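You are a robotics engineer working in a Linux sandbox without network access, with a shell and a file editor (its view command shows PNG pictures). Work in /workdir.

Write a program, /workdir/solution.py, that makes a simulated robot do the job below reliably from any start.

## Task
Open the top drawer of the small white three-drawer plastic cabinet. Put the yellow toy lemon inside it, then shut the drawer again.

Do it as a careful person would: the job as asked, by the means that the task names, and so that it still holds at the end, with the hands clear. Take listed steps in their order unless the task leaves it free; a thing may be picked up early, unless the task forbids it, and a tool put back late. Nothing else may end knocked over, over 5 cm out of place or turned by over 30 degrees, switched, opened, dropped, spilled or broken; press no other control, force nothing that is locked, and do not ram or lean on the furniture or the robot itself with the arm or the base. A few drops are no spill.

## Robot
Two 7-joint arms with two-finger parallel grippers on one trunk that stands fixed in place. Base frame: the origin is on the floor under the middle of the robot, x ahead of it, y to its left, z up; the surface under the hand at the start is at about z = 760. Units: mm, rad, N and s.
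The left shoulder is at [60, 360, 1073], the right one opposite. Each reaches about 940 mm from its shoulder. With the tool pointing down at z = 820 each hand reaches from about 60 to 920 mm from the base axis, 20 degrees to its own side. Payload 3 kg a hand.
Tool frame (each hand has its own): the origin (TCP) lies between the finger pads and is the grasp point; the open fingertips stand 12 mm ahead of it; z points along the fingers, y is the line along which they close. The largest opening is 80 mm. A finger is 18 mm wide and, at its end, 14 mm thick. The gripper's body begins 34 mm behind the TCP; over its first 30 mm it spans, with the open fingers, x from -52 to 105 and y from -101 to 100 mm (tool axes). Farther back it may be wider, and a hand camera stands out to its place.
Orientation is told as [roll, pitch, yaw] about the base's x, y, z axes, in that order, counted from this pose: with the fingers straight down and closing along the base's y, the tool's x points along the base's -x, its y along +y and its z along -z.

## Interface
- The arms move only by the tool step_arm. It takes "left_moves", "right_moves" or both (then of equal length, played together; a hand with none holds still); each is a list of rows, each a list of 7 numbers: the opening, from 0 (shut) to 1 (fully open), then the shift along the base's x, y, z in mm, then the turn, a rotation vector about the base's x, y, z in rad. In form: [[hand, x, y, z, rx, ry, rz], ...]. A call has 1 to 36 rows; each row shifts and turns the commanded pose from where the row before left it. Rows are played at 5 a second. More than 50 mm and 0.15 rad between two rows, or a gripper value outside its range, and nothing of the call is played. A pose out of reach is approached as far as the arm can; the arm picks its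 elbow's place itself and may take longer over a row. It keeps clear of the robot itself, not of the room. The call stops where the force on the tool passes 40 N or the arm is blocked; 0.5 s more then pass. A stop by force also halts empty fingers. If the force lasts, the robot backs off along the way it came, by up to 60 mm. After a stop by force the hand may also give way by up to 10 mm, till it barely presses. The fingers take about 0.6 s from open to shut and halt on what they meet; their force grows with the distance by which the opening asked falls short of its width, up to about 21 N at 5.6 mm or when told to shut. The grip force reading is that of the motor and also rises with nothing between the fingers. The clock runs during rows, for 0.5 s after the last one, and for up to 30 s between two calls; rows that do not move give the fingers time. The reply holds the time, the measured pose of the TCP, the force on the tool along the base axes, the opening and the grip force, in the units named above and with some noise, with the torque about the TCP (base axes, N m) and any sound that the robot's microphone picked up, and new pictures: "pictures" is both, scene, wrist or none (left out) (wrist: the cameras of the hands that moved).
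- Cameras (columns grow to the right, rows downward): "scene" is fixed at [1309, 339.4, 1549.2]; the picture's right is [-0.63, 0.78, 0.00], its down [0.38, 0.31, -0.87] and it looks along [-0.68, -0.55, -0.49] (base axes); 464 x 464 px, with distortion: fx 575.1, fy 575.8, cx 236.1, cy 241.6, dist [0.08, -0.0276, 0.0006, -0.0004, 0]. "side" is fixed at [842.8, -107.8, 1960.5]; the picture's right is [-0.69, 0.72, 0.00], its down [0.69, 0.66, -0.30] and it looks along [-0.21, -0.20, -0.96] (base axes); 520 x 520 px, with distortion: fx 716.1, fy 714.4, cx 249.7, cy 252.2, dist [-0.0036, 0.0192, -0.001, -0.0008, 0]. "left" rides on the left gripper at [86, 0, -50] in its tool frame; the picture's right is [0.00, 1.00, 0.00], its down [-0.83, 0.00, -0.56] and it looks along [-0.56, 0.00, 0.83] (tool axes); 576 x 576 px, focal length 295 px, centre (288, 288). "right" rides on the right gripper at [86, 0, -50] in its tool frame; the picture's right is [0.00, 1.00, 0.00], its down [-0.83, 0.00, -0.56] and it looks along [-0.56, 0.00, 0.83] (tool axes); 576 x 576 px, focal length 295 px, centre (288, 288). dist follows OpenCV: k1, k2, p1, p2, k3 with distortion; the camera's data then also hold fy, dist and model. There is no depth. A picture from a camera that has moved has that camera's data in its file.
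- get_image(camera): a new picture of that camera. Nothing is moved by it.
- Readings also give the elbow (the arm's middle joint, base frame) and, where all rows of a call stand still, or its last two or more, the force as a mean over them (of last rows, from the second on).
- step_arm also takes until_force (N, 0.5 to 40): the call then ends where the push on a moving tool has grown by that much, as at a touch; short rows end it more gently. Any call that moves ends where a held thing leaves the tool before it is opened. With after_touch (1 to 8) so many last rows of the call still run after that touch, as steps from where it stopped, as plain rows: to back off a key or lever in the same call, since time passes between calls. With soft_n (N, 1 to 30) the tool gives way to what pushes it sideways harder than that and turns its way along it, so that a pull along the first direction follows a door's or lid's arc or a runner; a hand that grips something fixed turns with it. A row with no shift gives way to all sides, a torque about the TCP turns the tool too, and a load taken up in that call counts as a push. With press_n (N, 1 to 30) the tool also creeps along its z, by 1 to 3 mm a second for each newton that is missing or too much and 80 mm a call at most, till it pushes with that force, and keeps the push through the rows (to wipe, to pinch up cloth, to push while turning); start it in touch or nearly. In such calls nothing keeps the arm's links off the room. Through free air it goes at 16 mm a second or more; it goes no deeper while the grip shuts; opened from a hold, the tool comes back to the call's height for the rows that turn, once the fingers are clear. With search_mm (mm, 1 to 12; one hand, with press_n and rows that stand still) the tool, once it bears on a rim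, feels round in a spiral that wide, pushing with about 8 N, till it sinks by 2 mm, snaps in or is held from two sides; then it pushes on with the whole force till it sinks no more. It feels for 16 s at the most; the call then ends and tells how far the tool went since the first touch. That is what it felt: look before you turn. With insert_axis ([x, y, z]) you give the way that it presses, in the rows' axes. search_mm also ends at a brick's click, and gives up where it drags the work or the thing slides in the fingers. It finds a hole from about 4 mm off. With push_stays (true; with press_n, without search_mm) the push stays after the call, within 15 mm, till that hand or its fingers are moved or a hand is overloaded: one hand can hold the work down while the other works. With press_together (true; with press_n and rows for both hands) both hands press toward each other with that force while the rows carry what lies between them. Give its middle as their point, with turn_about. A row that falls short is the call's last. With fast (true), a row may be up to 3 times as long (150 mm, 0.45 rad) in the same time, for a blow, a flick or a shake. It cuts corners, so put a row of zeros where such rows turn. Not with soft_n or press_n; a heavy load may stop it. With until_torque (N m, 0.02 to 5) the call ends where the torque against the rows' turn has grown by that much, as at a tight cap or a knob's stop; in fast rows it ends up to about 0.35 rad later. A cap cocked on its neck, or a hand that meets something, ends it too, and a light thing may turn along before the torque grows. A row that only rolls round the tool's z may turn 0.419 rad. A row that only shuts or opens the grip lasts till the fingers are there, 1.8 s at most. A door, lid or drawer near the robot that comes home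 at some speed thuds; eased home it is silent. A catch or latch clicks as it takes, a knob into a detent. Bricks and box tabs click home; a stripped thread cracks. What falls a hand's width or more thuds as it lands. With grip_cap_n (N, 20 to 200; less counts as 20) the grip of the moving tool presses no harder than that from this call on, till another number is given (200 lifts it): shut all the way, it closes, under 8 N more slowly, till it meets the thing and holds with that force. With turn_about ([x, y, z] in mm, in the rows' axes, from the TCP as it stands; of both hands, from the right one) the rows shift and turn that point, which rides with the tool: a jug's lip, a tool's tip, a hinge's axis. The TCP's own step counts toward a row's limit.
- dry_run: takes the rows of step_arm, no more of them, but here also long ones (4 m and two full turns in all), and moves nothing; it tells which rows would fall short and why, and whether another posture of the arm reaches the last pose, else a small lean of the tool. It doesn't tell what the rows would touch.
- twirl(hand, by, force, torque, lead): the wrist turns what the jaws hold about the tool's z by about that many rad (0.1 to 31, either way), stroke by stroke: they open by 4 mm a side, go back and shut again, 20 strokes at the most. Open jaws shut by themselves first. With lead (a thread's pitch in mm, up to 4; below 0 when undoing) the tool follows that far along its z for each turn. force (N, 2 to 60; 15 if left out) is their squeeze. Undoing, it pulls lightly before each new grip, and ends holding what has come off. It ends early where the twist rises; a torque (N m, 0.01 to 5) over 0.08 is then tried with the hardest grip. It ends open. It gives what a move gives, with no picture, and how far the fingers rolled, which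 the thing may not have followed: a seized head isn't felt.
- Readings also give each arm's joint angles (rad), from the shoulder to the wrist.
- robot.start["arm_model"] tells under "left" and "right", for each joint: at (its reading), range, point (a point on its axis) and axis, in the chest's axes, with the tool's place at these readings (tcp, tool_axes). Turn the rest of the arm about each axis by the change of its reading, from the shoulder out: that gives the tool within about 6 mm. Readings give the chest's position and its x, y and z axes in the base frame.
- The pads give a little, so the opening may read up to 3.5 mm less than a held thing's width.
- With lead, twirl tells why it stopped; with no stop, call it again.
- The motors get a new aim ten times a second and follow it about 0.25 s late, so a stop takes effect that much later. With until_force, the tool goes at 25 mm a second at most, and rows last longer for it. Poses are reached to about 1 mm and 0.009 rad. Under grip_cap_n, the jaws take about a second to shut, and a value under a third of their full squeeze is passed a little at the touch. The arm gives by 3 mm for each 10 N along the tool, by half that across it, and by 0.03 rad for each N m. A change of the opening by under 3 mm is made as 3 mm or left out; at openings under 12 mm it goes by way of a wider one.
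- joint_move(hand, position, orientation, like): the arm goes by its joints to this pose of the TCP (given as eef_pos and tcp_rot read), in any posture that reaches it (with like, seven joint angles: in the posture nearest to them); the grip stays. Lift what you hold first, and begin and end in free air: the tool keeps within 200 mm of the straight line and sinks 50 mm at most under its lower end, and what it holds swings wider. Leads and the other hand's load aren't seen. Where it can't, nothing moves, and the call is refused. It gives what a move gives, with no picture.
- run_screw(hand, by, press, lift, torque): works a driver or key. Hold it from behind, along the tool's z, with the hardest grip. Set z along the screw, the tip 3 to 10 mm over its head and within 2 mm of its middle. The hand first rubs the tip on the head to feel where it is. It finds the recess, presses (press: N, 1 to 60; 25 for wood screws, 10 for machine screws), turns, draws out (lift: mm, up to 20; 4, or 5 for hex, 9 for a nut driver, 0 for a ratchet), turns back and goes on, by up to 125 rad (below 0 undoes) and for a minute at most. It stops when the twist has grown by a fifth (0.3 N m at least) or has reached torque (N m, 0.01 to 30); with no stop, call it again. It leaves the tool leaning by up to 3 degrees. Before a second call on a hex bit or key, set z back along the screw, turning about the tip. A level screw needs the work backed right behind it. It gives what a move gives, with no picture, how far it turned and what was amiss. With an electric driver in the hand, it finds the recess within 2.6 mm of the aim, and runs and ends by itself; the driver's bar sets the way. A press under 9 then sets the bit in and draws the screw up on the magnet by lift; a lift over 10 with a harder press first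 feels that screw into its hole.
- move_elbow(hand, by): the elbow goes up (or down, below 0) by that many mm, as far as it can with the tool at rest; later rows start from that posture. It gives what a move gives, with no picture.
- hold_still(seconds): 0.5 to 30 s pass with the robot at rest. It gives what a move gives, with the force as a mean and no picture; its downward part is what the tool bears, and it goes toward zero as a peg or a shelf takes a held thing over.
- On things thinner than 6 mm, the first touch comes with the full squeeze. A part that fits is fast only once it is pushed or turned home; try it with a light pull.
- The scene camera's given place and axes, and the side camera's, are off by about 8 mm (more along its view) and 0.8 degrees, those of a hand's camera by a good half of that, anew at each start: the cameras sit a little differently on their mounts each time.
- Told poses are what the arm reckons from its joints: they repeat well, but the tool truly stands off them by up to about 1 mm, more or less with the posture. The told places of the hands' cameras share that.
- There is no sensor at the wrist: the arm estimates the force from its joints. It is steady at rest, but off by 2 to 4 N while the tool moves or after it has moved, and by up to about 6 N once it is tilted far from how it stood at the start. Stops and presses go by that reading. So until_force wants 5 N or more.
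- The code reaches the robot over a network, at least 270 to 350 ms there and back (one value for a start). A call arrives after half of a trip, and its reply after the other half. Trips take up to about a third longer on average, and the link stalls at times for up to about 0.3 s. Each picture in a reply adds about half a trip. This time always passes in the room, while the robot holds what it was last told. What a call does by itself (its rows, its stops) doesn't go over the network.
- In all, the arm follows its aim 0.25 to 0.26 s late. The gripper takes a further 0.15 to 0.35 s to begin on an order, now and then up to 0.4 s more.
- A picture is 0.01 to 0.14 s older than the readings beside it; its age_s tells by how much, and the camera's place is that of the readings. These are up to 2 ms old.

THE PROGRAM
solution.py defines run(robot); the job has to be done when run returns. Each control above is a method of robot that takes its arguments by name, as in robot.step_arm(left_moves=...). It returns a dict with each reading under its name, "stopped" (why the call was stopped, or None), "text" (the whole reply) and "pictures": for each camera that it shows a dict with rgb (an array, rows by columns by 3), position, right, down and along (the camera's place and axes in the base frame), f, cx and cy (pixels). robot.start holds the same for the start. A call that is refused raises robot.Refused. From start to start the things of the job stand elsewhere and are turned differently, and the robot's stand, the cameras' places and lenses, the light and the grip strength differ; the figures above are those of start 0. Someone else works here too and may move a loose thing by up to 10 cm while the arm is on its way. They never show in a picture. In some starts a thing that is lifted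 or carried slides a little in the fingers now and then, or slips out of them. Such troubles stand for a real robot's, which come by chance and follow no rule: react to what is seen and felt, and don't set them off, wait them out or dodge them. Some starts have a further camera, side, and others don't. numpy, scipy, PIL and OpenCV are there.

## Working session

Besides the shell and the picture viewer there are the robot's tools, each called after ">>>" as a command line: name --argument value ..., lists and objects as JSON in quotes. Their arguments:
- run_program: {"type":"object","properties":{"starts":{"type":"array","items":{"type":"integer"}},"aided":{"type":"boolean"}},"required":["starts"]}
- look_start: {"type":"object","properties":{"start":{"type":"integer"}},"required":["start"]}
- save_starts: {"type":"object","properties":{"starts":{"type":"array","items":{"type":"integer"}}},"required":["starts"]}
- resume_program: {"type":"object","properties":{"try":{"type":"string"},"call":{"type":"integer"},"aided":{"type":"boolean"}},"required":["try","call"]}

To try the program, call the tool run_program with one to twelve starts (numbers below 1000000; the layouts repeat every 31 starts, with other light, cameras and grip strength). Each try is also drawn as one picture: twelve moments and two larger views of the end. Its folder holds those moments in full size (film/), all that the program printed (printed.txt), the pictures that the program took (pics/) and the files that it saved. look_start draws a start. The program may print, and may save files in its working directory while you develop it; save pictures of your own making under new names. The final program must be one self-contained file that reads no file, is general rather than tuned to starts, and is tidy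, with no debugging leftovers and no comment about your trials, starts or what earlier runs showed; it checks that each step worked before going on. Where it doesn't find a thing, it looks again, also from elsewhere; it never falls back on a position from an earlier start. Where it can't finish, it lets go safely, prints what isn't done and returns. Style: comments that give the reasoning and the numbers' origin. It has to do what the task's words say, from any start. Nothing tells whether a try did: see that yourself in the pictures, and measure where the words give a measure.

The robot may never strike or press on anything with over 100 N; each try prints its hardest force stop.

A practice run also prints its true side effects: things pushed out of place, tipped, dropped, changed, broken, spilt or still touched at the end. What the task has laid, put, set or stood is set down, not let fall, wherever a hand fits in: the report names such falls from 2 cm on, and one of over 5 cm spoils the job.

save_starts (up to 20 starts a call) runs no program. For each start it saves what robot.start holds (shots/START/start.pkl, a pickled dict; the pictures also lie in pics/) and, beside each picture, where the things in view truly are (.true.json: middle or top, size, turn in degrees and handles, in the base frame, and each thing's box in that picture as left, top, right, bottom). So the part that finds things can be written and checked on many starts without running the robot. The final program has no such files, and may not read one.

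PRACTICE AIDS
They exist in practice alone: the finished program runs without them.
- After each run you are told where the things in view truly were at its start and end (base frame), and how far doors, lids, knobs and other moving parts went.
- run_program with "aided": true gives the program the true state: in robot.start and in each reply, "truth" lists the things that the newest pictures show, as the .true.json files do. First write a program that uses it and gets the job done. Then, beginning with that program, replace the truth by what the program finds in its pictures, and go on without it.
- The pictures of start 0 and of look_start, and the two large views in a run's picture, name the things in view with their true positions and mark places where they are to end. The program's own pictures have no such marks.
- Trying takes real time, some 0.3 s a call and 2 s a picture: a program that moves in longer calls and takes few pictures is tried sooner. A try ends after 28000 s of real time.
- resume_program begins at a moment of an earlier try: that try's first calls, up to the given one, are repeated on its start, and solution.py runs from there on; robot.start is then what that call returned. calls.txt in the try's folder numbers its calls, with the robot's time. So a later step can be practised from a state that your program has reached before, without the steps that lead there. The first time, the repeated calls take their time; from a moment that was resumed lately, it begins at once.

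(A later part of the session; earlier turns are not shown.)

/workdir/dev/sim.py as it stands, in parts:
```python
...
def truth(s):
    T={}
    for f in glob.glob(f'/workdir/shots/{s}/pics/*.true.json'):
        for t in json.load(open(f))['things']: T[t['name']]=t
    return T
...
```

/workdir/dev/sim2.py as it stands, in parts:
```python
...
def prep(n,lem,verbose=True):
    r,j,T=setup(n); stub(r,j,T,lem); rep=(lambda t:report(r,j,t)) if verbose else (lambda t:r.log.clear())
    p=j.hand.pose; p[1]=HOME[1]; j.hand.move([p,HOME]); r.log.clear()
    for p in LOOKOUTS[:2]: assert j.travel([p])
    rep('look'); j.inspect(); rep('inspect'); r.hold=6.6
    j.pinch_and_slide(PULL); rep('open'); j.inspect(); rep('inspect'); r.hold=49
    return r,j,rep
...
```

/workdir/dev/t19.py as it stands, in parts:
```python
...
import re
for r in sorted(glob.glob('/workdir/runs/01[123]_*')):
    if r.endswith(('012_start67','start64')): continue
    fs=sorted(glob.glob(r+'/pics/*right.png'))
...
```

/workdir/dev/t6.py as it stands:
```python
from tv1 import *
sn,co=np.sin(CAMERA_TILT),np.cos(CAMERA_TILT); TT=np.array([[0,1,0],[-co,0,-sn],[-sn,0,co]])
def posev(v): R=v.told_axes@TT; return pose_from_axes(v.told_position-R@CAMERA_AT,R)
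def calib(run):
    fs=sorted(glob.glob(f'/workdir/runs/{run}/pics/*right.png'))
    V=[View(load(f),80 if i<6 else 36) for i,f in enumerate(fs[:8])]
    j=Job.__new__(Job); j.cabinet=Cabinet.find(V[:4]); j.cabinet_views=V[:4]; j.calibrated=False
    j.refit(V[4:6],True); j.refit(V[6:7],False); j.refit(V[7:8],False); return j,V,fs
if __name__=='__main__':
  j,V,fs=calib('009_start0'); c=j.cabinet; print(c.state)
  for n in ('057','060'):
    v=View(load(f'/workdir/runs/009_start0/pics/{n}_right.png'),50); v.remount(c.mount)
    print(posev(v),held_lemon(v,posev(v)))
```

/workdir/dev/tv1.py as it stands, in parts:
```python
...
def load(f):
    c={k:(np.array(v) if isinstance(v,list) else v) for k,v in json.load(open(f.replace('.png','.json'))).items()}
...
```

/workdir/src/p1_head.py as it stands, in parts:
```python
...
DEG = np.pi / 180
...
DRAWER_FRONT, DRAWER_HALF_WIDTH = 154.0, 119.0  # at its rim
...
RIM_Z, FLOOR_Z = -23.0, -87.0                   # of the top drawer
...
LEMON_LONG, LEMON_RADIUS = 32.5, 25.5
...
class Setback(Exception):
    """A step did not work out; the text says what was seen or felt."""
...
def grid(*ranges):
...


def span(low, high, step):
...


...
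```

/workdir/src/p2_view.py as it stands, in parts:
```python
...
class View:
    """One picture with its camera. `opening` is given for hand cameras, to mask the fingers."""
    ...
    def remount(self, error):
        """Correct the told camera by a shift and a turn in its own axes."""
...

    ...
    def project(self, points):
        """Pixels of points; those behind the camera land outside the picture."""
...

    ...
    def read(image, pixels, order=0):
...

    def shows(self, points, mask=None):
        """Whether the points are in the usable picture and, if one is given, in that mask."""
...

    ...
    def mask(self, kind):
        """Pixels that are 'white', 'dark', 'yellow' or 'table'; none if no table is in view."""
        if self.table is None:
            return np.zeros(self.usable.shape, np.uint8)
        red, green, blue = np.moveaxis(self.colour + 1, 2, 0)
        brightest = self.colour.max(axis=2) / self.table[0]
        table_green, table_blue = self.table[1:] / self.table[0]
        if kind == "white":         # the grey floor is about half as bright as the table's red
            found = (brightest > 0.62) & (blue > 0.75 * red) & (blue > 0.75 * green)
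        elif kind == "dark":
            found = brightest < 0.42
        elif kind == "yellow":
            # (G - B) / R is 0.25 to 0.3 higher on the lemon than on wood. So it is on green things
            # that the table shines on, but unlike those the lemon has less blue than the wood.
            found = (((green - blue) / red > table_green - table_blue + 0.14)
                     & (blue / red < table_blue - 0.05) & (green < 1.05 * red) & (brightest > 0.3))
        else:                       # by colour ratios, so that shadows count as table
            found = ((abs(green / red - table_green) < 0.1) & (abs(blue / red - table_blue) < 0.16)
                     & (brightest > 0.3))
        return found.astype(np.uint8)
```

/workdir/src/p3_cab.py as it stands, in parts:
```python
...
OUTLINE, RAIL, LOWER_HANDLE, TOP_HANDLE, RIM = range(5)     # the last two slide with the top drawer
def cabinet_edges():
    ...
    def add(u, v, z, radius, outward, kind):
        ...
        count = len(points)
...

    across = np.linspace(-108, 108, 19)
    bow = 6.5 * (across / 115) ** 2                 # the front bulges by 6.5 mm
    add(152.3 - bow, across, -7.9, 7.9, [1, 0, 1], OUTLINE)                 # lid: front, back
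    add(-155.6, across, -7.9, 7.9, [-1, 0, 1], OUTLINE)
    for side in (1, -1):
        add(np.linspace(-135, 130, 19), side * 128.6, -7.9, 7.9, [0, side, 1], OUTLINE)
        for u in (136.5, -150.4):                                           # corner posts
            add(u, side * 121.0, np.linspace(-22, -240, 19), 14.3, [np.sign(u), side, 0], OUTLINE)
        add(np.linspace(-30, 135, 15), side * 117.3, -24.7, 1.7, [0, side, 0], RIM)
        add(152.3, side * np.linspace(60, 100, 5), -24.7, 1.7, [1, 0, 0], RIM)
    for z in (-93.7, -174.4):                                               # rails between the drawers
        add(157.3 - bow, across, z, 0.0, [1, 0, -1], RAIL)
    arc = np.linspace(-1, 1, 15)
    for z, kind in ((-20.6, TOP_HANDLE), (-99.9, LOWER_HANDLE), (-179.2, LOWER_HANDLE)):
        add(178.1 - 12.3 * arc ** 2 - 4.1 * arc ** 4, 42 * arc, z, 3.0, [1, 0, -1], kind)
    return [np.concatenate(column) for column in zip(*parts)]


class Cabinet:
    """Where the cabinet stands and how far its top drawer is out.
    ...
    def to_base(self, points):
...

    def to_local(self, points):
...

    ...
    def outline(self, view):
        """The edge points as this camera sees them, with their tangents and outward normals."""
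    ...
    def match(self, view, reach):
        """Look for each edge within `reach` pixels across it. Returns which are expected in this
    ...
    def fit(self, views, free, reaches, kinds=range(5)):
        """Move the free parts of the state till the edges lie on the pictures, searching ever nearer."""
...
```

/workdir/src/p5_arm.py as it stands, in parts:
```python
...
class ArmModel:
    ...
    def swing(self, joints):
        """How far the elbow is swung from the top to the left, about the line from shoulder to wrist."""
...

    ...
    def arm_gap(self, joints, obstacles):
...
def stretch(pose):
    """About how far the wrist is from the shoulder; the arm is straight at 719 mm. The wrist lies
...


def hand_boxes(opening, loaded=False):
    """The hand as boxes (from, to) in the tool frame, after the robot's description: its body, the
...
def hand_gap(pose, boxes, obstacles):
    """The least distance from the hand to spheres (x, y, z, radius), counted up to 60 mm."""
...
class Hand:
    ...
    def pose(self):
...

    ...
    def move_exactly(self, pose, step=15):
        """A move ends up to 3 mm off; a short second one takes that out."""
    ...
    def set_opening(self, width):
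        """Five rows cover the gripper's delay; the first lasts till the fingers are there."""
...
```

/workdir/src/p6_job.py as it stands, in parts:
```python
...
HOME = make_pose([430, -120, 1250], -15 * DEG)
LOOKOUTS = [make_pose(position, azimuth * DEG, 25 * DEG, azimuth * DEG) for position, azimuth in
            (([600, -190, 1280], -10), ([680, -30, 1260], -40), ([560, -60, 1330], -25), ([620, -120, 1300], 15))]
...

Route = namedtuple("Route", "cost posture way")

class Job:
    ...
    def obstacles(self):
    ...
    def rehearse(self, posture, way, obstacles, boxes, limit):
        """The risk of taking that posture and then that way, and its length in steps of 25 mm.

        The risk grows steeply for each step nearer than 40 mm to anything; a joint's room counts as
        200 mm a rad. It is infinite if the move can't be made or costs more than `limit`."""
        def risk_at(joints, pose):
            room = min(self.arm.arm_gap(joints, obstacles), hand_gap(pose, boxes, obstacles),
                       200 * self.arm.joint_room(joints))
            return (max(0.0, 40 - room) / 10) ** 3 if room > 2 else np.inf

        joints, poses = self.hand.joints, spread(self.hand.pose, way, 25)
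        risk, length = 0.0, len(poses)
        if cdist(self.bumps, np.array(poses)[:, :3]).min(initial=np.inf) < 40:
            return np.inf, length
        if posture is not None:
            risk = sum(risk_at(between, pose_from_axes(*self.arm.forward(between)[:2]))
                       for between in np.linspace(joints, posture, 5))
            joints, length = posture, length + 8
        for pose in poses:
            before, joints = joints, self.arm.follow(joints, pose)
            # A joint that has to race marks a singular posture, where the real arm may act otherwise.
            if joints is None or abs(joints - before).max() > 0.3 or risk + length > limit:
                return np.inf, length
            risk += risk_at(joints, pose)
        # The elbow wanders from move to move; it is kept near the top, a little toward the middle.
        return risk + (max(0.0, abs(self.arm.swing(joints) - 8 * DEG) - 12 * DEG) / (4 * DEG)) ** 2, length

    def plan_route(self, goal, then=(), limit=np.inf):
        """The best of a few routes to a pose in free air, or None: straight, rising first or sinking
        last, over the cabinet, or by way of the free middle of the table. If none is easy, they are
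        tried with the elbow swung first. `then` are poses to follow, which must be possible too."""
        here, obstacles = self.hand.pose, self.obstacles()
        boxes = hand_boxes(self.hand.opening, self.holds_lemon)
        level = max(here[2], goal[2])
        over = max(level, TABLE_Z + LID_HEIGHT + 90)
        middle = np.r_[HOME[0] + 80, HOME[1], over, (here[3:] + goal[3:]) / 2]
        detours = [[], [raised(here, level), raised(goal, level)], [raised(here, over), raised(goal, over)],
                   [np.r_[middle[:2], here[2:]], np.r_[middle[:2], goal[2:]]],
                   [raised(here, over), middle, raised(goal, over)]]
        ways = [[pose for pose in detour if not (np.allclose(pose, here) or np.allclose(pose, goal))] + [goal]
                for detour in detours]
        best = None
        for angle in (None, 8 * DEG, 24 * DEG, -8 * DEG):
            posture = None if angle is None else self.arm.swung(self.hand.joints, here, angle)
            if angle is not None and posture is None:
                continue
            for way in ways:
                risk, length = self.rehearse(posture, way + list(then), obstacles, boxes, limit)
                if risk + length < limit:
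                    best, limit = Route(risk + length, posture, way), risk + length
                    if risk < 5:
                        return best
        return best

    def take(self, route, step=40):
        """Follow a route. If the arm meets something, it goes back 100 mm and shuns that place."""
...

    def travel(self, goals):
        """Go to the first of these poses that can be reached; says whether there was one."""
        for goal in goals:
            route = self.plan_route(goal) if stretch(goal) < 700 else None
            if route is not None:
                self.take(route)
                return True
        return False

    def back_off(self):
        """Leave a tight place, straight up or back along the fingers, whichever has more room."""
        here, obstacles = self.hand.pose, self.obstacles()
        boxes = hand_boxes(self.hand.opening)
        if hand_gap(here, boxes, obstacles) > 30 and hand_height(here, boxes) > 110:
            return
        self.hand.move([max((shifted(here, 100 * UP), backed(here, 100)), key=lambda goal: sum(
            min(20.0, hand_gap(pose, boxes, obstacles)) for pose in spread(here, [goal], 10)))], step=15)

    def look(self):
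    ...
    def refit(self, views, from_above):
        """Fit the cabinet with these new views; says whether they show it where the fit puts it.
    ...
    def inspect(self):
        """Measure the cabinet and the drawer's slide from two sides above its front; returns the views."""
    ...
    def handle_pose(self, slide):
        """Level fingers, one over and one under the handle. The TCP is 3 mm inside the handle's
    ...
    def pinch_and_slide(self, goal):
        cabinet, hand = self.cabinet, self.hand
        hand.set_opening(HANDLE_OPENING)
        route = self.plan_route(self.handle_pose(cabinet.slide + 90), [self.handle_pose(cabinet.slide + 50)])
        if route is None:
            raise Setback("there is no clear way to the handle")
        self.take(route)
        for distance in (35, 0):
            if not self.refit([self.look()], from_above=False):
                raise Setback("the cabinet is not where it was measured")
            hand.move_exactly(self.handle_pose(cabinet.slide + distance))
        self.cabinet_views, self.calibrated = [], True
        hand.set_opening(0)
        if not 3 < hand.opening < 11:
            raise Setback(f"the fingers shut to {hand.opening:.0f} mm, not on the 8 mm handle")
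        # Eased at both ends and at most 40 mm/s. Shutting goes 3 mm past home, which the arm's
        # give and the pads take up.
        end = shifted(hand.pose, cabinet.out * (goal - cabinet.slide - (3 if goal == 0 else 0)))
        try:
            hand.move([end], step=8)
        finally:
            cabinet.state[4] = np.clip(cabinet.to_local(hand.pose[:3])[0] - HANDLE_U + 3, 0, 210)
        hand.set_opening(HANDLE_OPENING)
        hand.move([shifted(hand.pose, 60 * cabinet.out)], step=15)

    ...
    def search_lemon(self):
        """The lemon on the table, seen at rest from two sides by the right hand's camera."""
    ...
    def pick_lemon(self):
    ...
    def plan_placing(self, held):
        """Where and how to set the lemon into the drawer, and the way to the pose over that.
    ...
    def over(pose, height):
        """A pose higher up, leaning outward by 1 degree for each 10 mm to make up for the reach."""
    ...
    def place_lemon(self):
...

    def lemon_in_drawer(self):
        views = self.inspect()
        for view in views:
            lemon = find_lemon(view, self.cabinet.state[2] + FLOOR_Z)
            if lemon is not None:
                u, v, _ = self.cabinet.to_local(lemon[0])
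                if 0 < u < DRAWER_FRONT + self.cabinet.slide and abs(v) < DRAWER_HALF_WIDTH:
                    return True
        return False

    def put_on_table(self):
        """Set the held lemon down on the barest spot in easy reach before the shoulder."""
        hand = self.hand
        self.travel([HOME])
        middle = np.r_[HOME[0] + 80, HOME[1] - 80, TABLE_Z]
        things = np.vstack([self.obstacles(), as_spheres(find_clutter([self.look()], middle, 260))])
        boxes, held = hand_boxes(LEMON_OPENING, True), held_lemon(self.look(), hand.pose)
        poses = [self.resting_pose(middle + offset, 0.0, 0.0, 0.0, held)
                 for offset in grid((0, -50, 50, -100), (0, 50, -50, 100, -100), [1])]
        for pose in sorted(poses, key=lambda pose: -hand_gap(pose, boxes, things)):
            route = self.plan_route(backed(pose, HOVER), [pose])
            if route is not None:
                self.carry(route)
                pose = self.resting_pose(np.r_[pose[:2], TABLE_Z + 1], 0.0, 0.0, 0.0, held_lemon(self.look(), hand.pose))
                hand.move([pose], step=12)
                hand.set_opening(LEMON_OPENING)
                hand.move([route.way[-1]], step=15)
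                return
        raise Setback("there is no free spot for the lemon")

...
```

```bash
cd /workdir && python3 - <<'E'
p='src/p6_job.py'; s=open(p).read()
s=s.replace('namedtuple("Route", "cost posture way")','namedtuple("Route", "cost risk posture way")')
s=s.replace("Route(risk + length, posture, way)","Route(risk + length, risk, posture, way)")
s=s.replace("for angle in (None, 8 * DEG, 24 * DEG, -8 * DEG):","for angle in (None, 8 * DEG, 0.0, 24 * DEG):")
old=s[s.index("        # The elbow wanders"):s.index("    def plan_route")]
new='''        # The elbow wanders from move to move; it is kept near the top, a little toward the middle.
        # The third joint is kept from winding up, which would end with the shoulder flipped over.
        risk += (max(0.0, abs(self.arm.swing(joints) - 8 * DEG) - 12 * DEG) / (4 * DEG)) ** 2
        return risk + 25 * max(0.0, abs(joints[2]) - 0.6) ** 2, length

'''
s=s.replace(old,new)
old=s[s.index("    def travel("):s.index("    def back_off")]
new='''    def travel(self, goals):
        """Go to the first of these poses that is easy to reach, or else to the least risky one;
        says whether any could be reached."""
        best = None
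        for goal in goals:
            if stretch(goal) < 700:
                best = self.plan_route(goal, limit=best.cost if best else np.inf) or best
            if best and best.risk < 10:
                break
        if best:
            self.take(best)
        return best is not None

'''
s=s.replace(old,new)
old=s[s.index("        for distance in (35, 0):"):s.index("        self.cabinet_views, self.calibrated = [], True")]
new='''        for distance in (35, 0):
            # Level looks from close by finish the calibration; later the drawer would hide too much.
            if not self.calibrated and not self.refit([self.look()], from_above=False):
                raise Setback("the cabinet is not where it was measured")
            hand.move_exactly(self.handle_pose(cabinet.slide + distance))
'''
s=s.replace(old,new)
old=s[s.index("    def lemon_in_drawer"):s.index("    def put_on_table")]
new='''    def lemon_in_drawer(self):
        """Whether some spot on the drawer's floor has a lemon's core over it that is yellow in
        both views; two views fix its height. The lemon may be seen through a milky wall."""
        views, cabinet = self.inspect(), self.cabinet
        spots = grid(span(DRAWER_FRONT - 40, DRAWER_FRONT + cabinet.slide - 30, 5), span(-90, 90, 5),
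                     [FLOOR_Z + LEMON_RADIUS])
        cores = cabinet.to_base(spots[:, None] + 14 * np.vstack([np.eye(3), -np.eye(3)]))
        return np.all([view.shows(cores, view.mask("pale yellow")) for view in views], axis=(0, 2)).any()

'''
s=s.replace(old,new)
open(p,'w').write(s)
p='src/p2_view.py'; s=open(p).read()
s=s.replace('''        else:                       # by colour''','''        elif kind == "pale yellow":     # through one milky wall the lemon keeps 0.33, the table 0.1
            found = ((green - blue) / red > 0.24) & (green < 1.05 * red)
        else:                       # by colour''').replace("'white', 'dark', 'yellow' or 'table'","'white', 'dark', 'yellow', 'pale yellow' or 'table'")
open(p,'w').write(s)
E
cat > dev/t20.py <<'E'
from t6 import *
from multiprocessing import Pool
def one(r):
    j,V,fs=calib(r); c=j.cabinet; j.calibrated=True; out=r
    for tag,idx in (('empty',[8,9]),('full',None)):
        if idx is None:
            P=[np.array(json.load(open(f.replace('.png','.json')))['position']) for f in fs]
            k=[i for i in range(10,len(fs)-1) if np.linalg.norm(P[i]-P[8])<15][0]; idx=[k,k+1]
        c.state[4]=197; j.cabinet_views=[]
        W=[View(load(fs[i]),63) for i in idx]; ok=j.refit(W,True)
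        spots = grid(span(DRAWER_FRONT - 40, DRAWER_FRONT + c.slide - 30, 5), span(-90, 90, 5),[FLOOR_Z + LEMON_RADIUS])
        cores = c.to_base(spots[:, None] + 14 * np.vstack([np.eye(3), -np.eye(3)]))
        vals=[]
        for v in W:
            R,G,B=np.moveaxis(v.colour+1,2,0); vals.append(v.read((G-B)/R,v.project(cores)))
        m=np.min(vals,axis=(0,2)); j.inspect=lambda:W
        out+=f' | {tag} {ok} s{c.slide:.1f} best {m.max():.2f} n {np.sum(m>0.24)} {j.lemon_in_drawer()}'
    return out
if __name__=='__main__':
    with Pool(2) as p:
        for t in p.map(one,[r[14:] for r in sorted(glob.glob('/workdir/runs/01[123]_*')) if not r.endswith(('012_start67'))]): print(t)
E
cd dev; export OMP_NUM_THREADS=1 OPENBLAS_NUM_THREADS=1; time python3 t20.py
```

```text
011_start18 | empty True s196.4 best 0.04 n 0 False | full True s196.5 best 0.72 n 43 True
011_start8 | empty True s194.9 best 0.10 n 0 False | full True s194.7 best 0.67 n 42 True
011_start9 | empty True s193.1 best 0.05 n 0 False | full True s193.8 best 0.71 n 43 True
012_start63 | empty True s195.3 best 0.06 n 0 False | full True s195.5 best 0.71 n 42 True
012_start64 | empty True s195.2 best 0.05 n 0 False | full True s196.0 best 0.05 n 0 False
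012_start65 | empty True s196.2 best 0.05 n 0 False | full True s196.2 best 0.74 n 46 True
012_start68 | empty True s195.7 best 0.08 n 0 False | full True s195.5 best 0.62 n 47 True
012_start69 | empty True s195.5 best 0.02 n 0 False | full True s195.7 best 0.73 n 45 True
012_start72 | empty True s196.3 best 0.03 n 0 False | full True s196.7 best 0.63 n 44 True
012_start73 | empty True s194.5 best 0.03 n 0 False | full True s194.9 best 0.66 n 43 True
012_start74 | empty True s195.1 best 0.06 n 0 False | full True s195.4 best 0.69 n 47 True
012_start75 | empty True s194.4 best -0.02 n 0 False | full True s194.5 best 0.60 n 38 True
013_start67 | empty True s195.5 best 0.06 n 0 False | full True s193.7 best 0.71 n 41 True
013_start76 | empty True s195.9 best 0.08 n 0 False | full True s195.9 best 0.71 n 44 True
013_start77 | empty True s195.8 best 0.09 n 0 False | full True s198.6 best 0.67 n 48 True
013_start78 | empty True s195.1 best 0.05 n 0 False | full True s194.3 best 0.67 n 43 True
013_start79 | empty True s194.2 best 0.07 n 0 False | full True s194.4 best 0.72 n 47 True
013_start81 | empty True s195.8 best 0.06 n 0 False | full True s195.4 best 0.69 n 47 True
real	1m10.063s
user	2m16.177s
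sys	0m0.748s
```

```bash
cd /workdir && cat > dev/t21.py <<'E'
from t6 import *
from multiprocessing import Pool
TR={'011_start18':198.1,'011_start8':197.1,'012_start63':197.6,'012_start64':197.8,'012_start65':197.3,'012_start68':197.7,'012_start72':197.5,'012_start74':197.3,'013_start67':198,'013_start76':197.5,'013_start77':197.1,'013_start81':196.7}
def one(r):
    j,V,fs=calib(r); c=j.cabinet; s0=c.state.copy(); c.state[4]=196
    W=[View(load(f),36) for f in fs[8:10]]
    c.fit(W,[0,1,3],(4,3),[OUTLINE]); s1=c.state.copy()
    return r,s0,s1,W
if __name__=='__main__':
    with Pool(2) as p: D=p.map(one,list(TR))
    for r,s0,s1,W in D:
        c=Cabinet(s0); print(r,s0[:3],'%.2f'%(s0[3]/DEG),'outline-only move',c.to_local(s1[:3])[:2],'%.2f'%((s1[3]-s0[3])/DEG),'expected u',198-TR[r])
    idx=np.where(Cabinet.KINDS==RIM)[0]; P0=Cabinet.POINTS[idx].copy(); front=np.abs(Cabinet.TANGENTS[idx,1])>0.9
    data=[]
    for r,s0,s1,W in D:
        c=Cabinet(s0); c.state[:3]+=c.out*(198-TR[r]); c.state[4]=TR[r]
        for v in W: v.remount(c.mount); data.append((c,v))
    def shape(p):
        P=P0.copy(); P[front,0]+=p[0]-p[3]*(P0[front,1]/100)**2; P[~front,1]+=np.sign(P0[~front,1])*p[1]; P[:,2]+=p[2]; Cabinet.POINTS[idx]=P
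    def res(p,tg):
        shape(p); return np.concatenate([np.sum((v.project(c.outline(v)[0])-px)*ac,axis=1)[u] for (c,v),(u,px,ac) in zip(data,tg)])
    p=np.zeros(4)
    for reach in (4,3,3):
        shape(p); tg=[]
        for c,v in data:
            e,px,ac,off,con=c.match(v,reach); tg.append(((con>0)&(c.KINDS==RIM),px+ac*off[:,None],ac))
        r=least_squares(res,p,args=(tg,),loss='cauchy',f_scale=1); p=r.x; print(p,len(r.fun),np.percentile(abs(r.fun),[50,80,95]))
E
cd dev; export OMP_NUM_THREADS=1 OPENBLAS_NUM_THREADS=1; time python3 t21.py; sed -n 9,22p ../runs/013_start67/dbg.txt | cut -c1-170
```

```text
011_start18 [1052.33 -335.24 1050.46] 131.97 outline-only move [0.47 0.54] 0.23 expected u -0.09999999999999432
011_start8 [1054.62 -334.81 1049.81] 131.93 outline-only move [1.56 0.42] 0.05 expected u 0.9000000000000057
012_start63 [1053.82 -285.09 1052.03] 131.91 outline-only move [1.4  0.04] -0.09 expected u 0.4000000000000057
012_start64 [1052.45 -284.32 1050.86] 131.92 outline-only move [0.15 0.01] -0.03 expected u 0.19999999999998863
012_start65 [1053.49 -335.17 1050.11] 131.98 outline-only move [-0.16  0.22] 0.11 expected u 0.6999999999999886
012_start68 [1053.98 -384.88 1050.35] 131.98 outline-only move [1.6  0.49] 0.15 expected u 0.30000000000001137
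012_start72 [1053.6  -334.97 1049.35] 131.95 outline-only move [0.23 0.3 ] -0.00 expected u 0.5
012_start74 [1052.37 -284.8  1050.67] 131.93 outline-only move [1.5  0.47] -0.07 expected u 0.6999999999999886
013_start67 [1052.98 -335.69 1050.62] 131.96 outline-only move [1.47 0.43] 0.13 expected u 0
013_start76 [1052.85 -336.24 1050.48] 131.93 outline-only move [0.55 0.19] 0.15 expected u 0.5
013_start77 [1051.74 -284.77 1049.36] 131.94 outline-only move [ 0.52 -0.17] 0.08 expected u 0.9000000000000057
013_start81 [1052.72 -335.52 1050.81] 131.90 outline-only move [-0.72  0.35] 0.22 expected u 1.3000000000000114
[-0.22 -0.72  2.12 -0.23] 912 [0.19 0.39 0.92]
[-0.22 -0.72  2.12 -0.24] 912 [0.19 0.41 0.9 ]
[-0.22 -0.72  2.12 -0.24] 912 [0.19 0.41 0.9 ]
  t82 grip 72.0 71.6 [ 738.9 -100.  1258. ] [ 0.3  0.2 -0.2]
 L 521.8,-378.7,786,66; L 522.5,-379.0,786,64;  grasp [ 522.5 -379.   788.5] [   0.     0.  -103.6] 1 32 1.8s
  t97 posture [ 41. -93. -11. 275. -36. 112.  95.] err [-1. -0.  1.  0.  1.  0. -1.]
 L 521.7,-378.5,786,65; L 521.3,-379.3,786,65;  t114 grip 0 50.9 [ 521.5 -379.6  788.4] [-0.8 -1.2  0.7]
  held [-0.8  0.1  3.7]
  place [272.6  66.  -87. ] [401.9   0.   13.6] gap 4.8 2 157 2.1s
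  t125 posture [-160.  -42.  160.  249.   64.   74.  131.] err [-0.  0.  0. -0. -1. -0.  0.]
  held [ 0.6 -0.6  3.3]
  t147 grip 63.0 62.9 [ 819.6 -176.2  997.5] [ 0.2 -0.5 -0.4]
  t152 posture [-258.  -78.  256.   99.   43.  130.  -66.] err [ 4. -3. -9. -1.  7.  2. -2.]
  t161 posture [-214.  -60.  245.  104.  -10.  131.  104.] err [ 3. -2. -6. -0.  5.  0. -2.]
  fit [1049.8 -333.1 1050.6] 131.83 s193.7 g-0.2 [90, 0, 0, 90, 100] True
 L 818.7,-179.0,989,22;  t168 grip 36.0 35.9 [ 741.5 -100.4 1257.1] [ 0.3 -0.3  0. ]
  fit [1050.1 -333.4 1050.6] 131.82 s194.0 g-0.0 [73, 100, 47, 0, 0] True
real	0m33.962s
user	1m6.071s
sys	0m0.387s
```

```bash
cd /workdir && python3 - <<'E'
p='src/p3_cab.py'; s=open(p).read()
s=s.replace("side * 117.3, -24.7, 1.7, [0, side, 0], RIM)","side * 118.0, RIM_Z, 0.0, [0, side, 0], RIM)").replace("add(152.3, side * np.linspace(60, 100, 5), -24.7, 1.7,","add(153.5, side * np.linspace(60, 100, 5), RIM_Z, 0.0,")
open(p,'w').write(s)
E
cd dev; export OMP_NUM_THREADS=1 OPENBLAS_NUM_THREADS=1; python3 t21.py | tail -1
cat > sim4.py <<'E'
from sim2 import *
from multiprocessing import Pool
def room(r,j):
    O=j.obstacles(); B=hand_boxes(j.hand.opening)
    t='%2.0f/%2.0f j3 %.1f'%(min(j.arm.arm_gap(q,O) for p,q,m in r.log),min(hand_gap(p,B,O) for p,q,m in r.log),max(abs(q[2]) for p,q,m in r.log)); r.log.clear(); return t
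def one(n):
    l=truth(n)['toy lemon']; lem=np.r_[l['centre'][:2],l['yaw']*DEG]; t=time.time()
    r,j,rep=prep(n,lem,False); j.hand.set_opening(72); out='%2d %s'%(n,lem[:2]-[0,j.dy])
    j.search_lemon(); out+=' search '+room(r,j); j.search_lemon=lambda:(np.r_[lem[:2],785.5],lem[2])
    j.pick_lemon(); out+=' | pick '+room(r,j)+' lean %2.0f'%(np.linalg.norm(j.hand.pose[3:5])/DEG)
    s,gap,way=j.plan_placing(np.array([0,0,3.])); j.place_lemon(); out+=' | place '+room(r,j)+' gap %.0f'%gap
    j.inspect(); out+=' | insp '+room(r,j); r.hold=6.6; j.pinch_and_slide(0); out+=' | shut '+room(r,j)
    return out+' jm %d %.0fs'%(getattr(r,'jm',0),time.time()-t)
if __name__=='__main__':
    with Pool(2) as p:
        for t in p.map(one,[int(a) for a in sys.argv[1:]] or range(31)): print(t)
E
time python3 sim4.py
```

```text
[ 0.89  0.33  0.94 -0.26] 912 [0.23 0.47 0.93]
 0 [ 572. -366.] search 34/27 j3 0.3 | pick 34/27 j3 0.3 lean  0 | place 59/ 4 j3 0.2 gap 6 | insp 88/57 j3 0.4 | shut 70/-0 j3 0.6 jm 1 8s
 1 [ 499. -347.] search 74/36 j3 0.3 | pick 56/46 j3 0.2 lean  0 | place 12/ 4 j3 0.0 gap 10 | insp 23/60 j3 0.2 | shut 70/-0 j3 0.5 jm 1 5s
 2 [ 494. -205.] search 76/60 j3 0.3 | pick 94/60 j3 0.1 lean  0 | place 14/ 4 j3 0.1 gap 10 | insp 25/60 j3 0.3 | shut 70/-0 j3 0.6 jm 0 4s
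 3 [ 510. -244.] search 95/60 j3 0.4 | pick 95/60 j3 0.4 lean  0 | place 54/ 4 j3 0.3 gap 6 | insp 66/57 j3 0.6 | shut 70/-0 j3 0.4 jm 3 6s
 4 [ 519. -440.] search 61/38 j3 0.1 | pick 42/25 j3 0.4 lean 30 | place 35/ 4 j3 0.3 gap 10 | insp 48/60 j3 0.6 | shut 58/-0 j3 0.6 jm 1 9s
 5 [ 522. -428.] search 90/58 j3 0.5 | pick 42/43 j3 0.2 lean 30 | place 32/ 4 j3 0.2 gap 6 | insp 39/57 j3 0.2 | shut 70/-0 j3 0.4 jm 0 11s
 6 [ 511. -291.] search 90/53 j3 0.3 | pick 89/53 j3 0.5 lean  0 | place 59/ 4 j3 0.5 gap 6 | insp 120/57 j3 0.9 | shut 70/-0 j3 0.8 jm 1 8s
 7 [ 618. -438.] search 28/21 j3 0.4 | pick 28/21 j3 0.4 lean 10 | place 45/ 4 j3 0.4 gap 6 | insp 55/57 j3 0.4 | shut 70/-0 j3 0.6 jm 2 7s
 8 [ 494. -102.] search 137/60 j3 0.3 | pick 172/60 j3 0.3 lean  0 | place 59/ 4 j3 0.3 gap 6 | insp 72/57 j3 0.7 | shut 70/-0 j3 0.5 jm 2 6s
 9 [ 646. -368.] search 27/45 j3 0.2 | pick 27/45 j3 0.1 lean  0 | place 46/ 4 j3 0.1 gap 6 | insp 56/57 j3 0.4 | shut 70/-0 j3 0.6 jm 1 5s
10 [ 611. -428.] search 33/24 j3 0.4 | pick 30/24 j3 0.5 lean  0 | place 37/ 4 j3 0.5 gap 6 | insp 67/57 j3 0.6 | shut 70/-0 j3 0.5 jm 2 7s
11 [ 512. -413.] search 78/30 j3 0.2 | pick 27/60 j3 0.1 lean  0 | place 34/ 4 j3 0.3 gap 6 | insp 41/57 j3 0.2 | shut 70/-0 j3 0.4 jm 1 8s
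12 [ 542. -368.] search 65/23 j3 0.2 | pick 49/36 j3 0.2 lean  0 | place 25/ 4 j3 0.2 gap 10 | insp 37/60 j3 0.5 | shut 68/-0 j3 0.4 jm 2 4s
13 [ 598. -409.] search 46/32 j3 0.3 | pick 36/32 j3 0.5 lean  0 | place 42/ 4 j3 0.5 gap 6 | insp 80/57 j3 0.8 | shut 70/-0 j3 0.7 jm 2 8s
14 [ 599. -367.] search 27/24 j3 0.4 | pick 26/24 j3 0.2 lean 20 | place 23/ 4 j3 0.3 gap 6 | insp 27/57 j3 0.3 | shut 70/-0 j3 0.2 jm 3 6s
15 [ 645. -362.] search 25/47 j3 0.6 | pick 11/46 j3 0.5 lean 10 | place 39/ 4 j3 0.4 gap 10 | insp 53/60 j3 0.7 | shut 61/-0 j3 0.6 jm 3 7s
16 [ 613. -418.] search 41/32 j3 0.3 | pick 35/32 j3 0.5 lean  0 | place 46/ 4 j3 0.5 gap 6 | insp 72/57 j3 0.7 | shut 70/-0 j3 0.6 jm 2 7s
17 [ 641. -305.] search 59/60 j3 0.2 | pick 22/60 j3 0.1 lean  0 | place 40/ 4 j3 0.4 gap 10 | insp 55/60 j3 0.7 | shut 63/-0 j3 0.7 jm 1 5s
18 [ 502. -246.] search 106/60 j3 0.2 | pick 106/60 j3 0.3 lean  0 | place 59/ 4 j3 0.3 gap 6 | insp 74/57 j3 0.7 | shut 70/-0 j3 0.6 jm 1 6s
19 [ 518. -305.] search 66/44 j3 0.3 | pick 66/47 j3 0.3 lean  0 | place 49/ 4 j3 0.2 gap 6 | insp 59/57 j3 0.5 | shut 70/-0 j3 0.7 jm 1 6s
20 [ 521. -338.] search 73/29 j3 0.3 | pick 69/29 j3 0.3 lean  0 | place 45/ 4 j3 0.2 gap 6 | insp 55/57 j3 0.4 | shut 70/-0 j3 0.6 jm 2 6s
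21 [ 497. -269.] search 73/60 j3 0.3 | pick 82/60 j3 0.2 lean  0 | place 33/ 4 j3 0.3 gap 10 | insp 46/60 j3 0.6 | shut 57/-0 j3 0.5 jm 1 4s
22 [ 506. -397.] search 80/26 j3 0.4 | pick 52/25 j3 0.2 lean  0 | place 58/ 4 j3 0.4 gap 6 | insp 67/57 j3 0.2 | shut 70/-0 j3 0.3 jm 0 9s
23 [ 639. -393.] search 26/27 j3 1.1 | pick  9/19 j3 0.9 lean 10 | place 35/ 4 j3 0.1 gap 6 | insp 41/57 j3 0.2 | shut 70/-0 j3 0.4 jm 4 8s
24 [ 589. -276.] search 84/60 j3 0.5 | pick 84/60 j3 0.5 lean  0 | place 59/ 4 j3 0.5 gap 6 | insp 116/57 j3 0.8 | shut 70/-0 j3 0.7 jm 2 8s
25 [ 526. -292.] search 72/59 j3 0.2 | pick 72/60 j3 0.2 lean  0 | place 44/ 4 j3 0.1 gap 6 | insp 54/57 j3 0.4 | shut 70/-0 j3 0.6 jm 1 6s
26 [ 493. -298.] search 75/43 j3 0.5 | pick 75/43 j3 0.2 lean  0 | place 33/ 4 j3 0.2 gap 6 | insp 39/57 j3 0.1 | shut 70/-0 j3 0.4 jm 0 6s
27 [ 557. -317.] search 41/41 j3 0.3 | pick 41/41 j3 0.1 lean  0 | place 14/ 4 j3 0.0 gap 10 | insp 25/60 j3 0.3 | shut 70/-0 j3 0.6 jm 1 4s
28 [ 496. -204.] search 73/60 j3 0.3 | pick 82/60 j3 0.2 lean  0 | place 16/ 4 j3 0.2 gap 10 | insp 27/60 j3 0.3 | shut 70/-0 j3 0.6 jm 2 4s
29 [ 504. -438.] search 69/60 j3 0.2 | pick 25/40 j3 0.5 lean  0 | place 26/ 4 j3 0.5 gap 6 | insp 71/57 j3 0.6 | shut 70/-0 j3 0.5 jm 2 10s
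30 [ 541. -385.] search 73/23 j3 0.4 | pick 59/35 j3 0.5 lean  0 | place 45/ 4 j3 0.5 gap 6 | insp 105/57 j3 0.6 | shut 70/-0 j3 0.5 jm 1 9s
real	1m49.698s
user	3m23.381s
sys	0m0.156s
```

```bash
cd /workdir && cat dev/build.sh && wc -l src/* && cat src/p1_head.py src/p2_view.py
```

```text
#!/bin/bash
cd /workdir; cat src/p[1-6]*.py "$@" > solution.py; python3 -c "import solution"
  143 src/p1_head.py
   92 src/p2_view.py
  225 src/p3_cab.py
  113 src/p4_things.py
  180 src/p5_arm.py
  528 src/p6_job.py
 1281 total
"""Open the top drawer of the plastic cabinet, set the toy lemon into it, shut the drawer.

The cabinet stands loose and slides under about 3 N, which is less than the arm can feel. So
nothing is found by touch: the hand camera measures, the arm moves by position, and every step
is checked by a new look. Only the shapes of things are taken as known, never their places.
The work lies on the right arm's side; the left arm only moves out of the way and helps to look.

Units are mm and rad, in the base frame unless a comment says otherwise.
"""
import itertools
from collections import namedtuple

import cv2
import numpy as np
from scipy import ndimage
from scipy.optimize import least_squares
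from scipy.spatial.distance import cdist
from scipy.spatial.transform import Rotation

DEG = np.pi / 180
UP = np.array([0.0, 0.0, 1.0])

# From the robot's description.
TABLE_Z = 760.0
SHOULDER = np.array([60.0, -360.0, 1073.0])     # the right one
FULL_OPENING = 80.0
TOOL_DOWN = np.diag([-1.0, 1.0, -1.0])          # the tool's axes at roll = pitch = yaw = 0
CAMERA_AT = np.array([86.0, 0.0, -50.0])        # hand camera, in the tool frame
CAMERA_TILT = 34 * DEG                          # of its view, from the tool's z toward the fingers
MAX_ROWS = 36

# The cabinet's own frame: origin in the middle of the lid's top, u out of the front, v = z x u.
# Its sizes were measured on calibrated pictures of it; the drawer travels 210 mm.
LID_HEIGHT = 290.0                              # over the table, with the blocks it stands on
HALF_DEPTH, HALF_WIDTH, BODY_HEIGHT = 162.0, 136.0, 260.0
DRAWER_FRONT, DRAWER_HALF_WIDTH = 154.0, 119.0  # at its rim
DRAWER_WALL = 10.0                              # from there to the inside at its floor: it tapers
RIM_Z, FLOOR_Z = -23.0, -87.0                   # of the top drawer
HANDLE_U, HANDLE_Z = 180.0, -27.0               # tip and mid-plane of its flat, 8 mm thick handle
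PULL = 198.0                                    # nearly all the travel: the end stop would drag the cabinet

# The lemon is 70 x 51 mm; without its two small nubs it is an ellipsoid of these half-axes.
LEMON_LONG, LEMON_RADIUS = 32.5, 25.5
GRIP_ABOVE_CENTRE = 3.0     # still well on the pads, and it keeps the hand higher in the shallow drawer


class Setback(Exception):
    """A step did not work out; the text says what was seen or felt."""


class Stopped(Setback):
    """The robot ended a move by itself: it met something, or lost what it held."""


class OutOfReach(Setback):
    """The lemon is seen, but the arm cannot get at it."""


# ---------------------------------------------------------------------------------- geometry

def turn(vector):
    return Rotation.from_rotvec(vector).as_matrix()


def turn_between(before, after):
    return Rotation.from_matrix(after @ before.T).as_rotvec()


def heading(angle):
    return np.array([np.cos(angle), np.sin(angle), 0.0])


def bearing(vector):
    return np.arctan2(vector[1], vector[0])


def grid(*ranges):
    return np.array(list(itertools.product(*ranges)), float)


def span(low, high, step):
    return np.linspace(low, high, int(np.ceil((high - low) / step)) + 1)


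def pierces(origin, points, low, high):
    """Whether the lines from the origin through the points pass through the box from low to high."""
    shares = (np.array([low, high], float)[:, None] - origin) / (points - origin + 1e-9)
    return shares.min(axis=0).max(axis=1) < shares.max(axis=0).min(axis=1)


def make_pose(position, yaw, lean=0.0, toward=0.0):
    """A pose is six numbers: the TCP, the fingers' lean from straight down as a level vector,
    and the yaw. Blending these linearly never winds the wrist the wrong way round, because the
    yaw is kept within half a turn of 1 rad, the middle of what the last joint allows."""
    yaw = (yaw - 1 + np.pi) % (2 * np.pi) - np.pi + 1
    return np.r_[position, lean * heading(toward)[:2], yaw]


def tool_axes(pose):
    return turn([pose[4], -pose[3], 0.0]) @ turn(UP * pose[5]) @ TOOL_DOWN


def pose_from_axes(position, axes):
    lean, toward = np.arccos(np.clip(-axes[2, 2], -1, 1)), bearing(axes[:, 2])
    upright = turn(lean * heading(toward + np.pi / 2)) @ axes
    return make_pose(position, bearing(-upright[:, 0]), lean, toward)


def shifted(pose, shift):
    return np.r_[pose[:3] + shift, pose[3:]]


def backed(pose, distance):
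    return shifted(pose, -distance * tool_axes(pose)[:, 2])


def raised(pose, height):
    return shifted(pose, UP * max(0.0, height - pose[2]))


def viewpoint(target, azimuth, slant, distance):
    """The pose from which the hand camera looks at the target along that azimuth and that slant
    from the vertical. The target is put 18 degrees off the picture's middle, away from the fingers."""
    pose = make_pose(np.zeros(3), azimuth, slant + 18 * DEG - CAMERA_TILT, azimuth)
    camera = target - distance * (np.sin(slant) * heading(azimuth) - np.cos(slant) * UP)
    return shifted(pose, camera - tool_axes(pose) @ CAMERA_AT)


def spread(start, way, step, eased=False):
    """Poses along straight lines through the waypoints, at most `step` mm and 0.12 rad apart
    (a row may turn 0.15). Eased, each line starts and ends at rest."""
    poses = []
    for begin, end in zip([start] + way, way):
        change = end - begin
        count = max(np.linalg.norm(change[:3]) / step,
                    (np.linalg.norm(change[3:5]) + abs(change[5])) / 0.12, 1.0)
        shares = np.linspace(0, 1, int(np.ceil(count * (np.pi / 2 if eased else 1))) + 1)[1:]
        if eased:
            shares = (1 - np.cos(np.pi * shares)) / 2
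        poses.extend(begin + share * change for share in shares)
    return poses


# ---------------------------------------------------------------------------------- pictures

class View:
    """One picture with its camera. `opening` is given for hand cameras, to mask the fingers."""

    def __init__(self, picture, opening=None):
        self.focal = np.array([picture["f"], picture.get("fy", picture["f"])], float)
        self.centre = np.array([picture["cx"], picture["cy"]], float) - 0.5   # pixel middles count whole
        rgb = np.ascontiguousarray(picture["rgb"], np.uint8)
        if "dist" in picture:
            lens = np.diag([*self.focal, 1.0])
            lens[:2, 2] = self.centre
            rgb = cv2.undistort(rgb, lens, np.array(picture["dist"], float))
        self.colour = cv2.GaussianBlur(rgb.astype(np.float32), (0, 0), 0.7)
        self.told_position = np.array(picture["position"], float)
        self.told_axes = Rotation.from_matrix(
            np.column_stack([picture[name] for name in ("right", "down", "along")])).as_matrix()
        self.remount(np.zeros(6))
        self.usable = np.ones(rgb.shape[:2], np.uint8)
        if opening is not None:
            self.mask_fingers(opening / 2)
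        self.table = self.table_colour()

    def remount(self, error):
        """Correct the told camera by a shift and a turn in its own axes."""
        self.position = self.told_position + self.told_axes @ error[:3]
        self.axes = self.told_axes @ turn(error[3:])

    def mask_fingers(self, half_opening):
        """The fingers' outline is grown by 9 to 12 mm, which covers the camera's mounting error."""
        sin, cos = np.sin(CAMERA_TILT), np.cos(CAMERA_TILT)
        to_camera = np.array([[0, 1, 0], [-cos, 0, -sin], [-sin, 0, cos]])
        for side in (1, -1):
            corners = np.array([(x, side * (half_opening + y), z) for x in (-18, 18)
                                for y, z in ((-12, 20), (24, 20), (-12, -30), (45, -30))])
            local = (corners - CAMERA_AT) @ to_camera.T
            pixels = self.centre + self.focal * local[:, :2] / local[:, 2:]
            cv2.fillConvexPoly(self.usable, cv2.convexHull(pixels.astype(np.int32)), 0)
        self.usable[int(self.centre[1] + 0.85 * self.focal[1]):] = 0    # the gripper's body

    def project(self, points):
        """Pixels of points; those behind the camera land outside the picture."""
        local = (points - self.position) @ self.axes
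        pixels = self.centre + self.focal * local[..., :2] / np.maximum(local[..., 2:], 1.0)
        return np.where(local[..., 2:] > 20, pixels, -1000.0)

    def rays(self, pixels):
        local = np.column_stack([(pixels - self.centre) / self.focal, np.ones(len(pixels))])
        return local @ self.axes.T / np.linalg.norm(local, axis=1, keepdims=True)

    @staticmethod
    def read(image, pixels, order=0):
        return ndimage.map_coordinates(image, [pixels[..., 1], pixels[..., 0]], order=order, cval=0)

    def shows(self, points, mask=None):
        """Whether the points are in the usable picture and, if one is given, in that mask."""
        image = self.usable if mask is None else self.usable * mask
        return self.read(image, self.project(points)) > 0

    def table_colour(self):
        """Light and colour cast differ between pictures, so all colours are judged against the
        wooden table top in the same picture: the median of the coloured pixels where it must be."""
        points = grid(span(300, 1000, 25), span(-600, 400, 25), [TABLE_Z])
        columns, rows = self.project(points[self.shows(points)]).round().astype(int).T
        colours = self.colour[rows, columns]
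        colours = colours[colours[:, 2] < 0.75 * colours[:, 0]]
        return np.median(colours, axis=0) if len(colours) >= 10 else None

    def mask(self, kind):
        """Pixels that are 'white', 'dark', 'yellow', 'pale yellow' or 'table'; none if no table is in view."""
        if self.table is None:
            return np.zeros(self.usable.shape, np.uint8)
        red, green, blue = np.moveaxis(self.colour + 1, 2, 0)
        brightest = self.colour.max(axis=2) / self.table[0]
        table_green, table_blue = self.table[1:] / self.table[0]
        if kind == "white":         # the grey floor is about half as bright as the table's red
            found = (brightest > 0.62) & (blue > 0.75 * red) & (blue > 0.75 * green)
        elif kind == "dark":
            found = brightest < 0.42
        elif kind == "yellow":
            # (G - B) / R is 0.25 to 0.3 higher on the lemon than on wood. So it is on green things
            # that the table shines on, but unlike those the lemon has less blue than the wood.
            found = (((green - blue) / red > table_green - table_blue + 0.14)
                     & (blue / red < table_blue - 0.05) & (green < 1.05 * red) & (brightest > 0.3))
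        elif kind == "pale yellow":     # through one milky wall the lemon keeps 0.33, the table 0.1
            found = ((green - blue) / red > 0.24) & (green < 1.05 * red)
        else:                       # by colour ratios, so that shadows count as table
            found = ((abs(green / red - table_green) < 0.1) & (abs(blue / red - table_blue) < 0.16)
                     & (brightest > 0.3))
        return found.astype(np.uint8)
```

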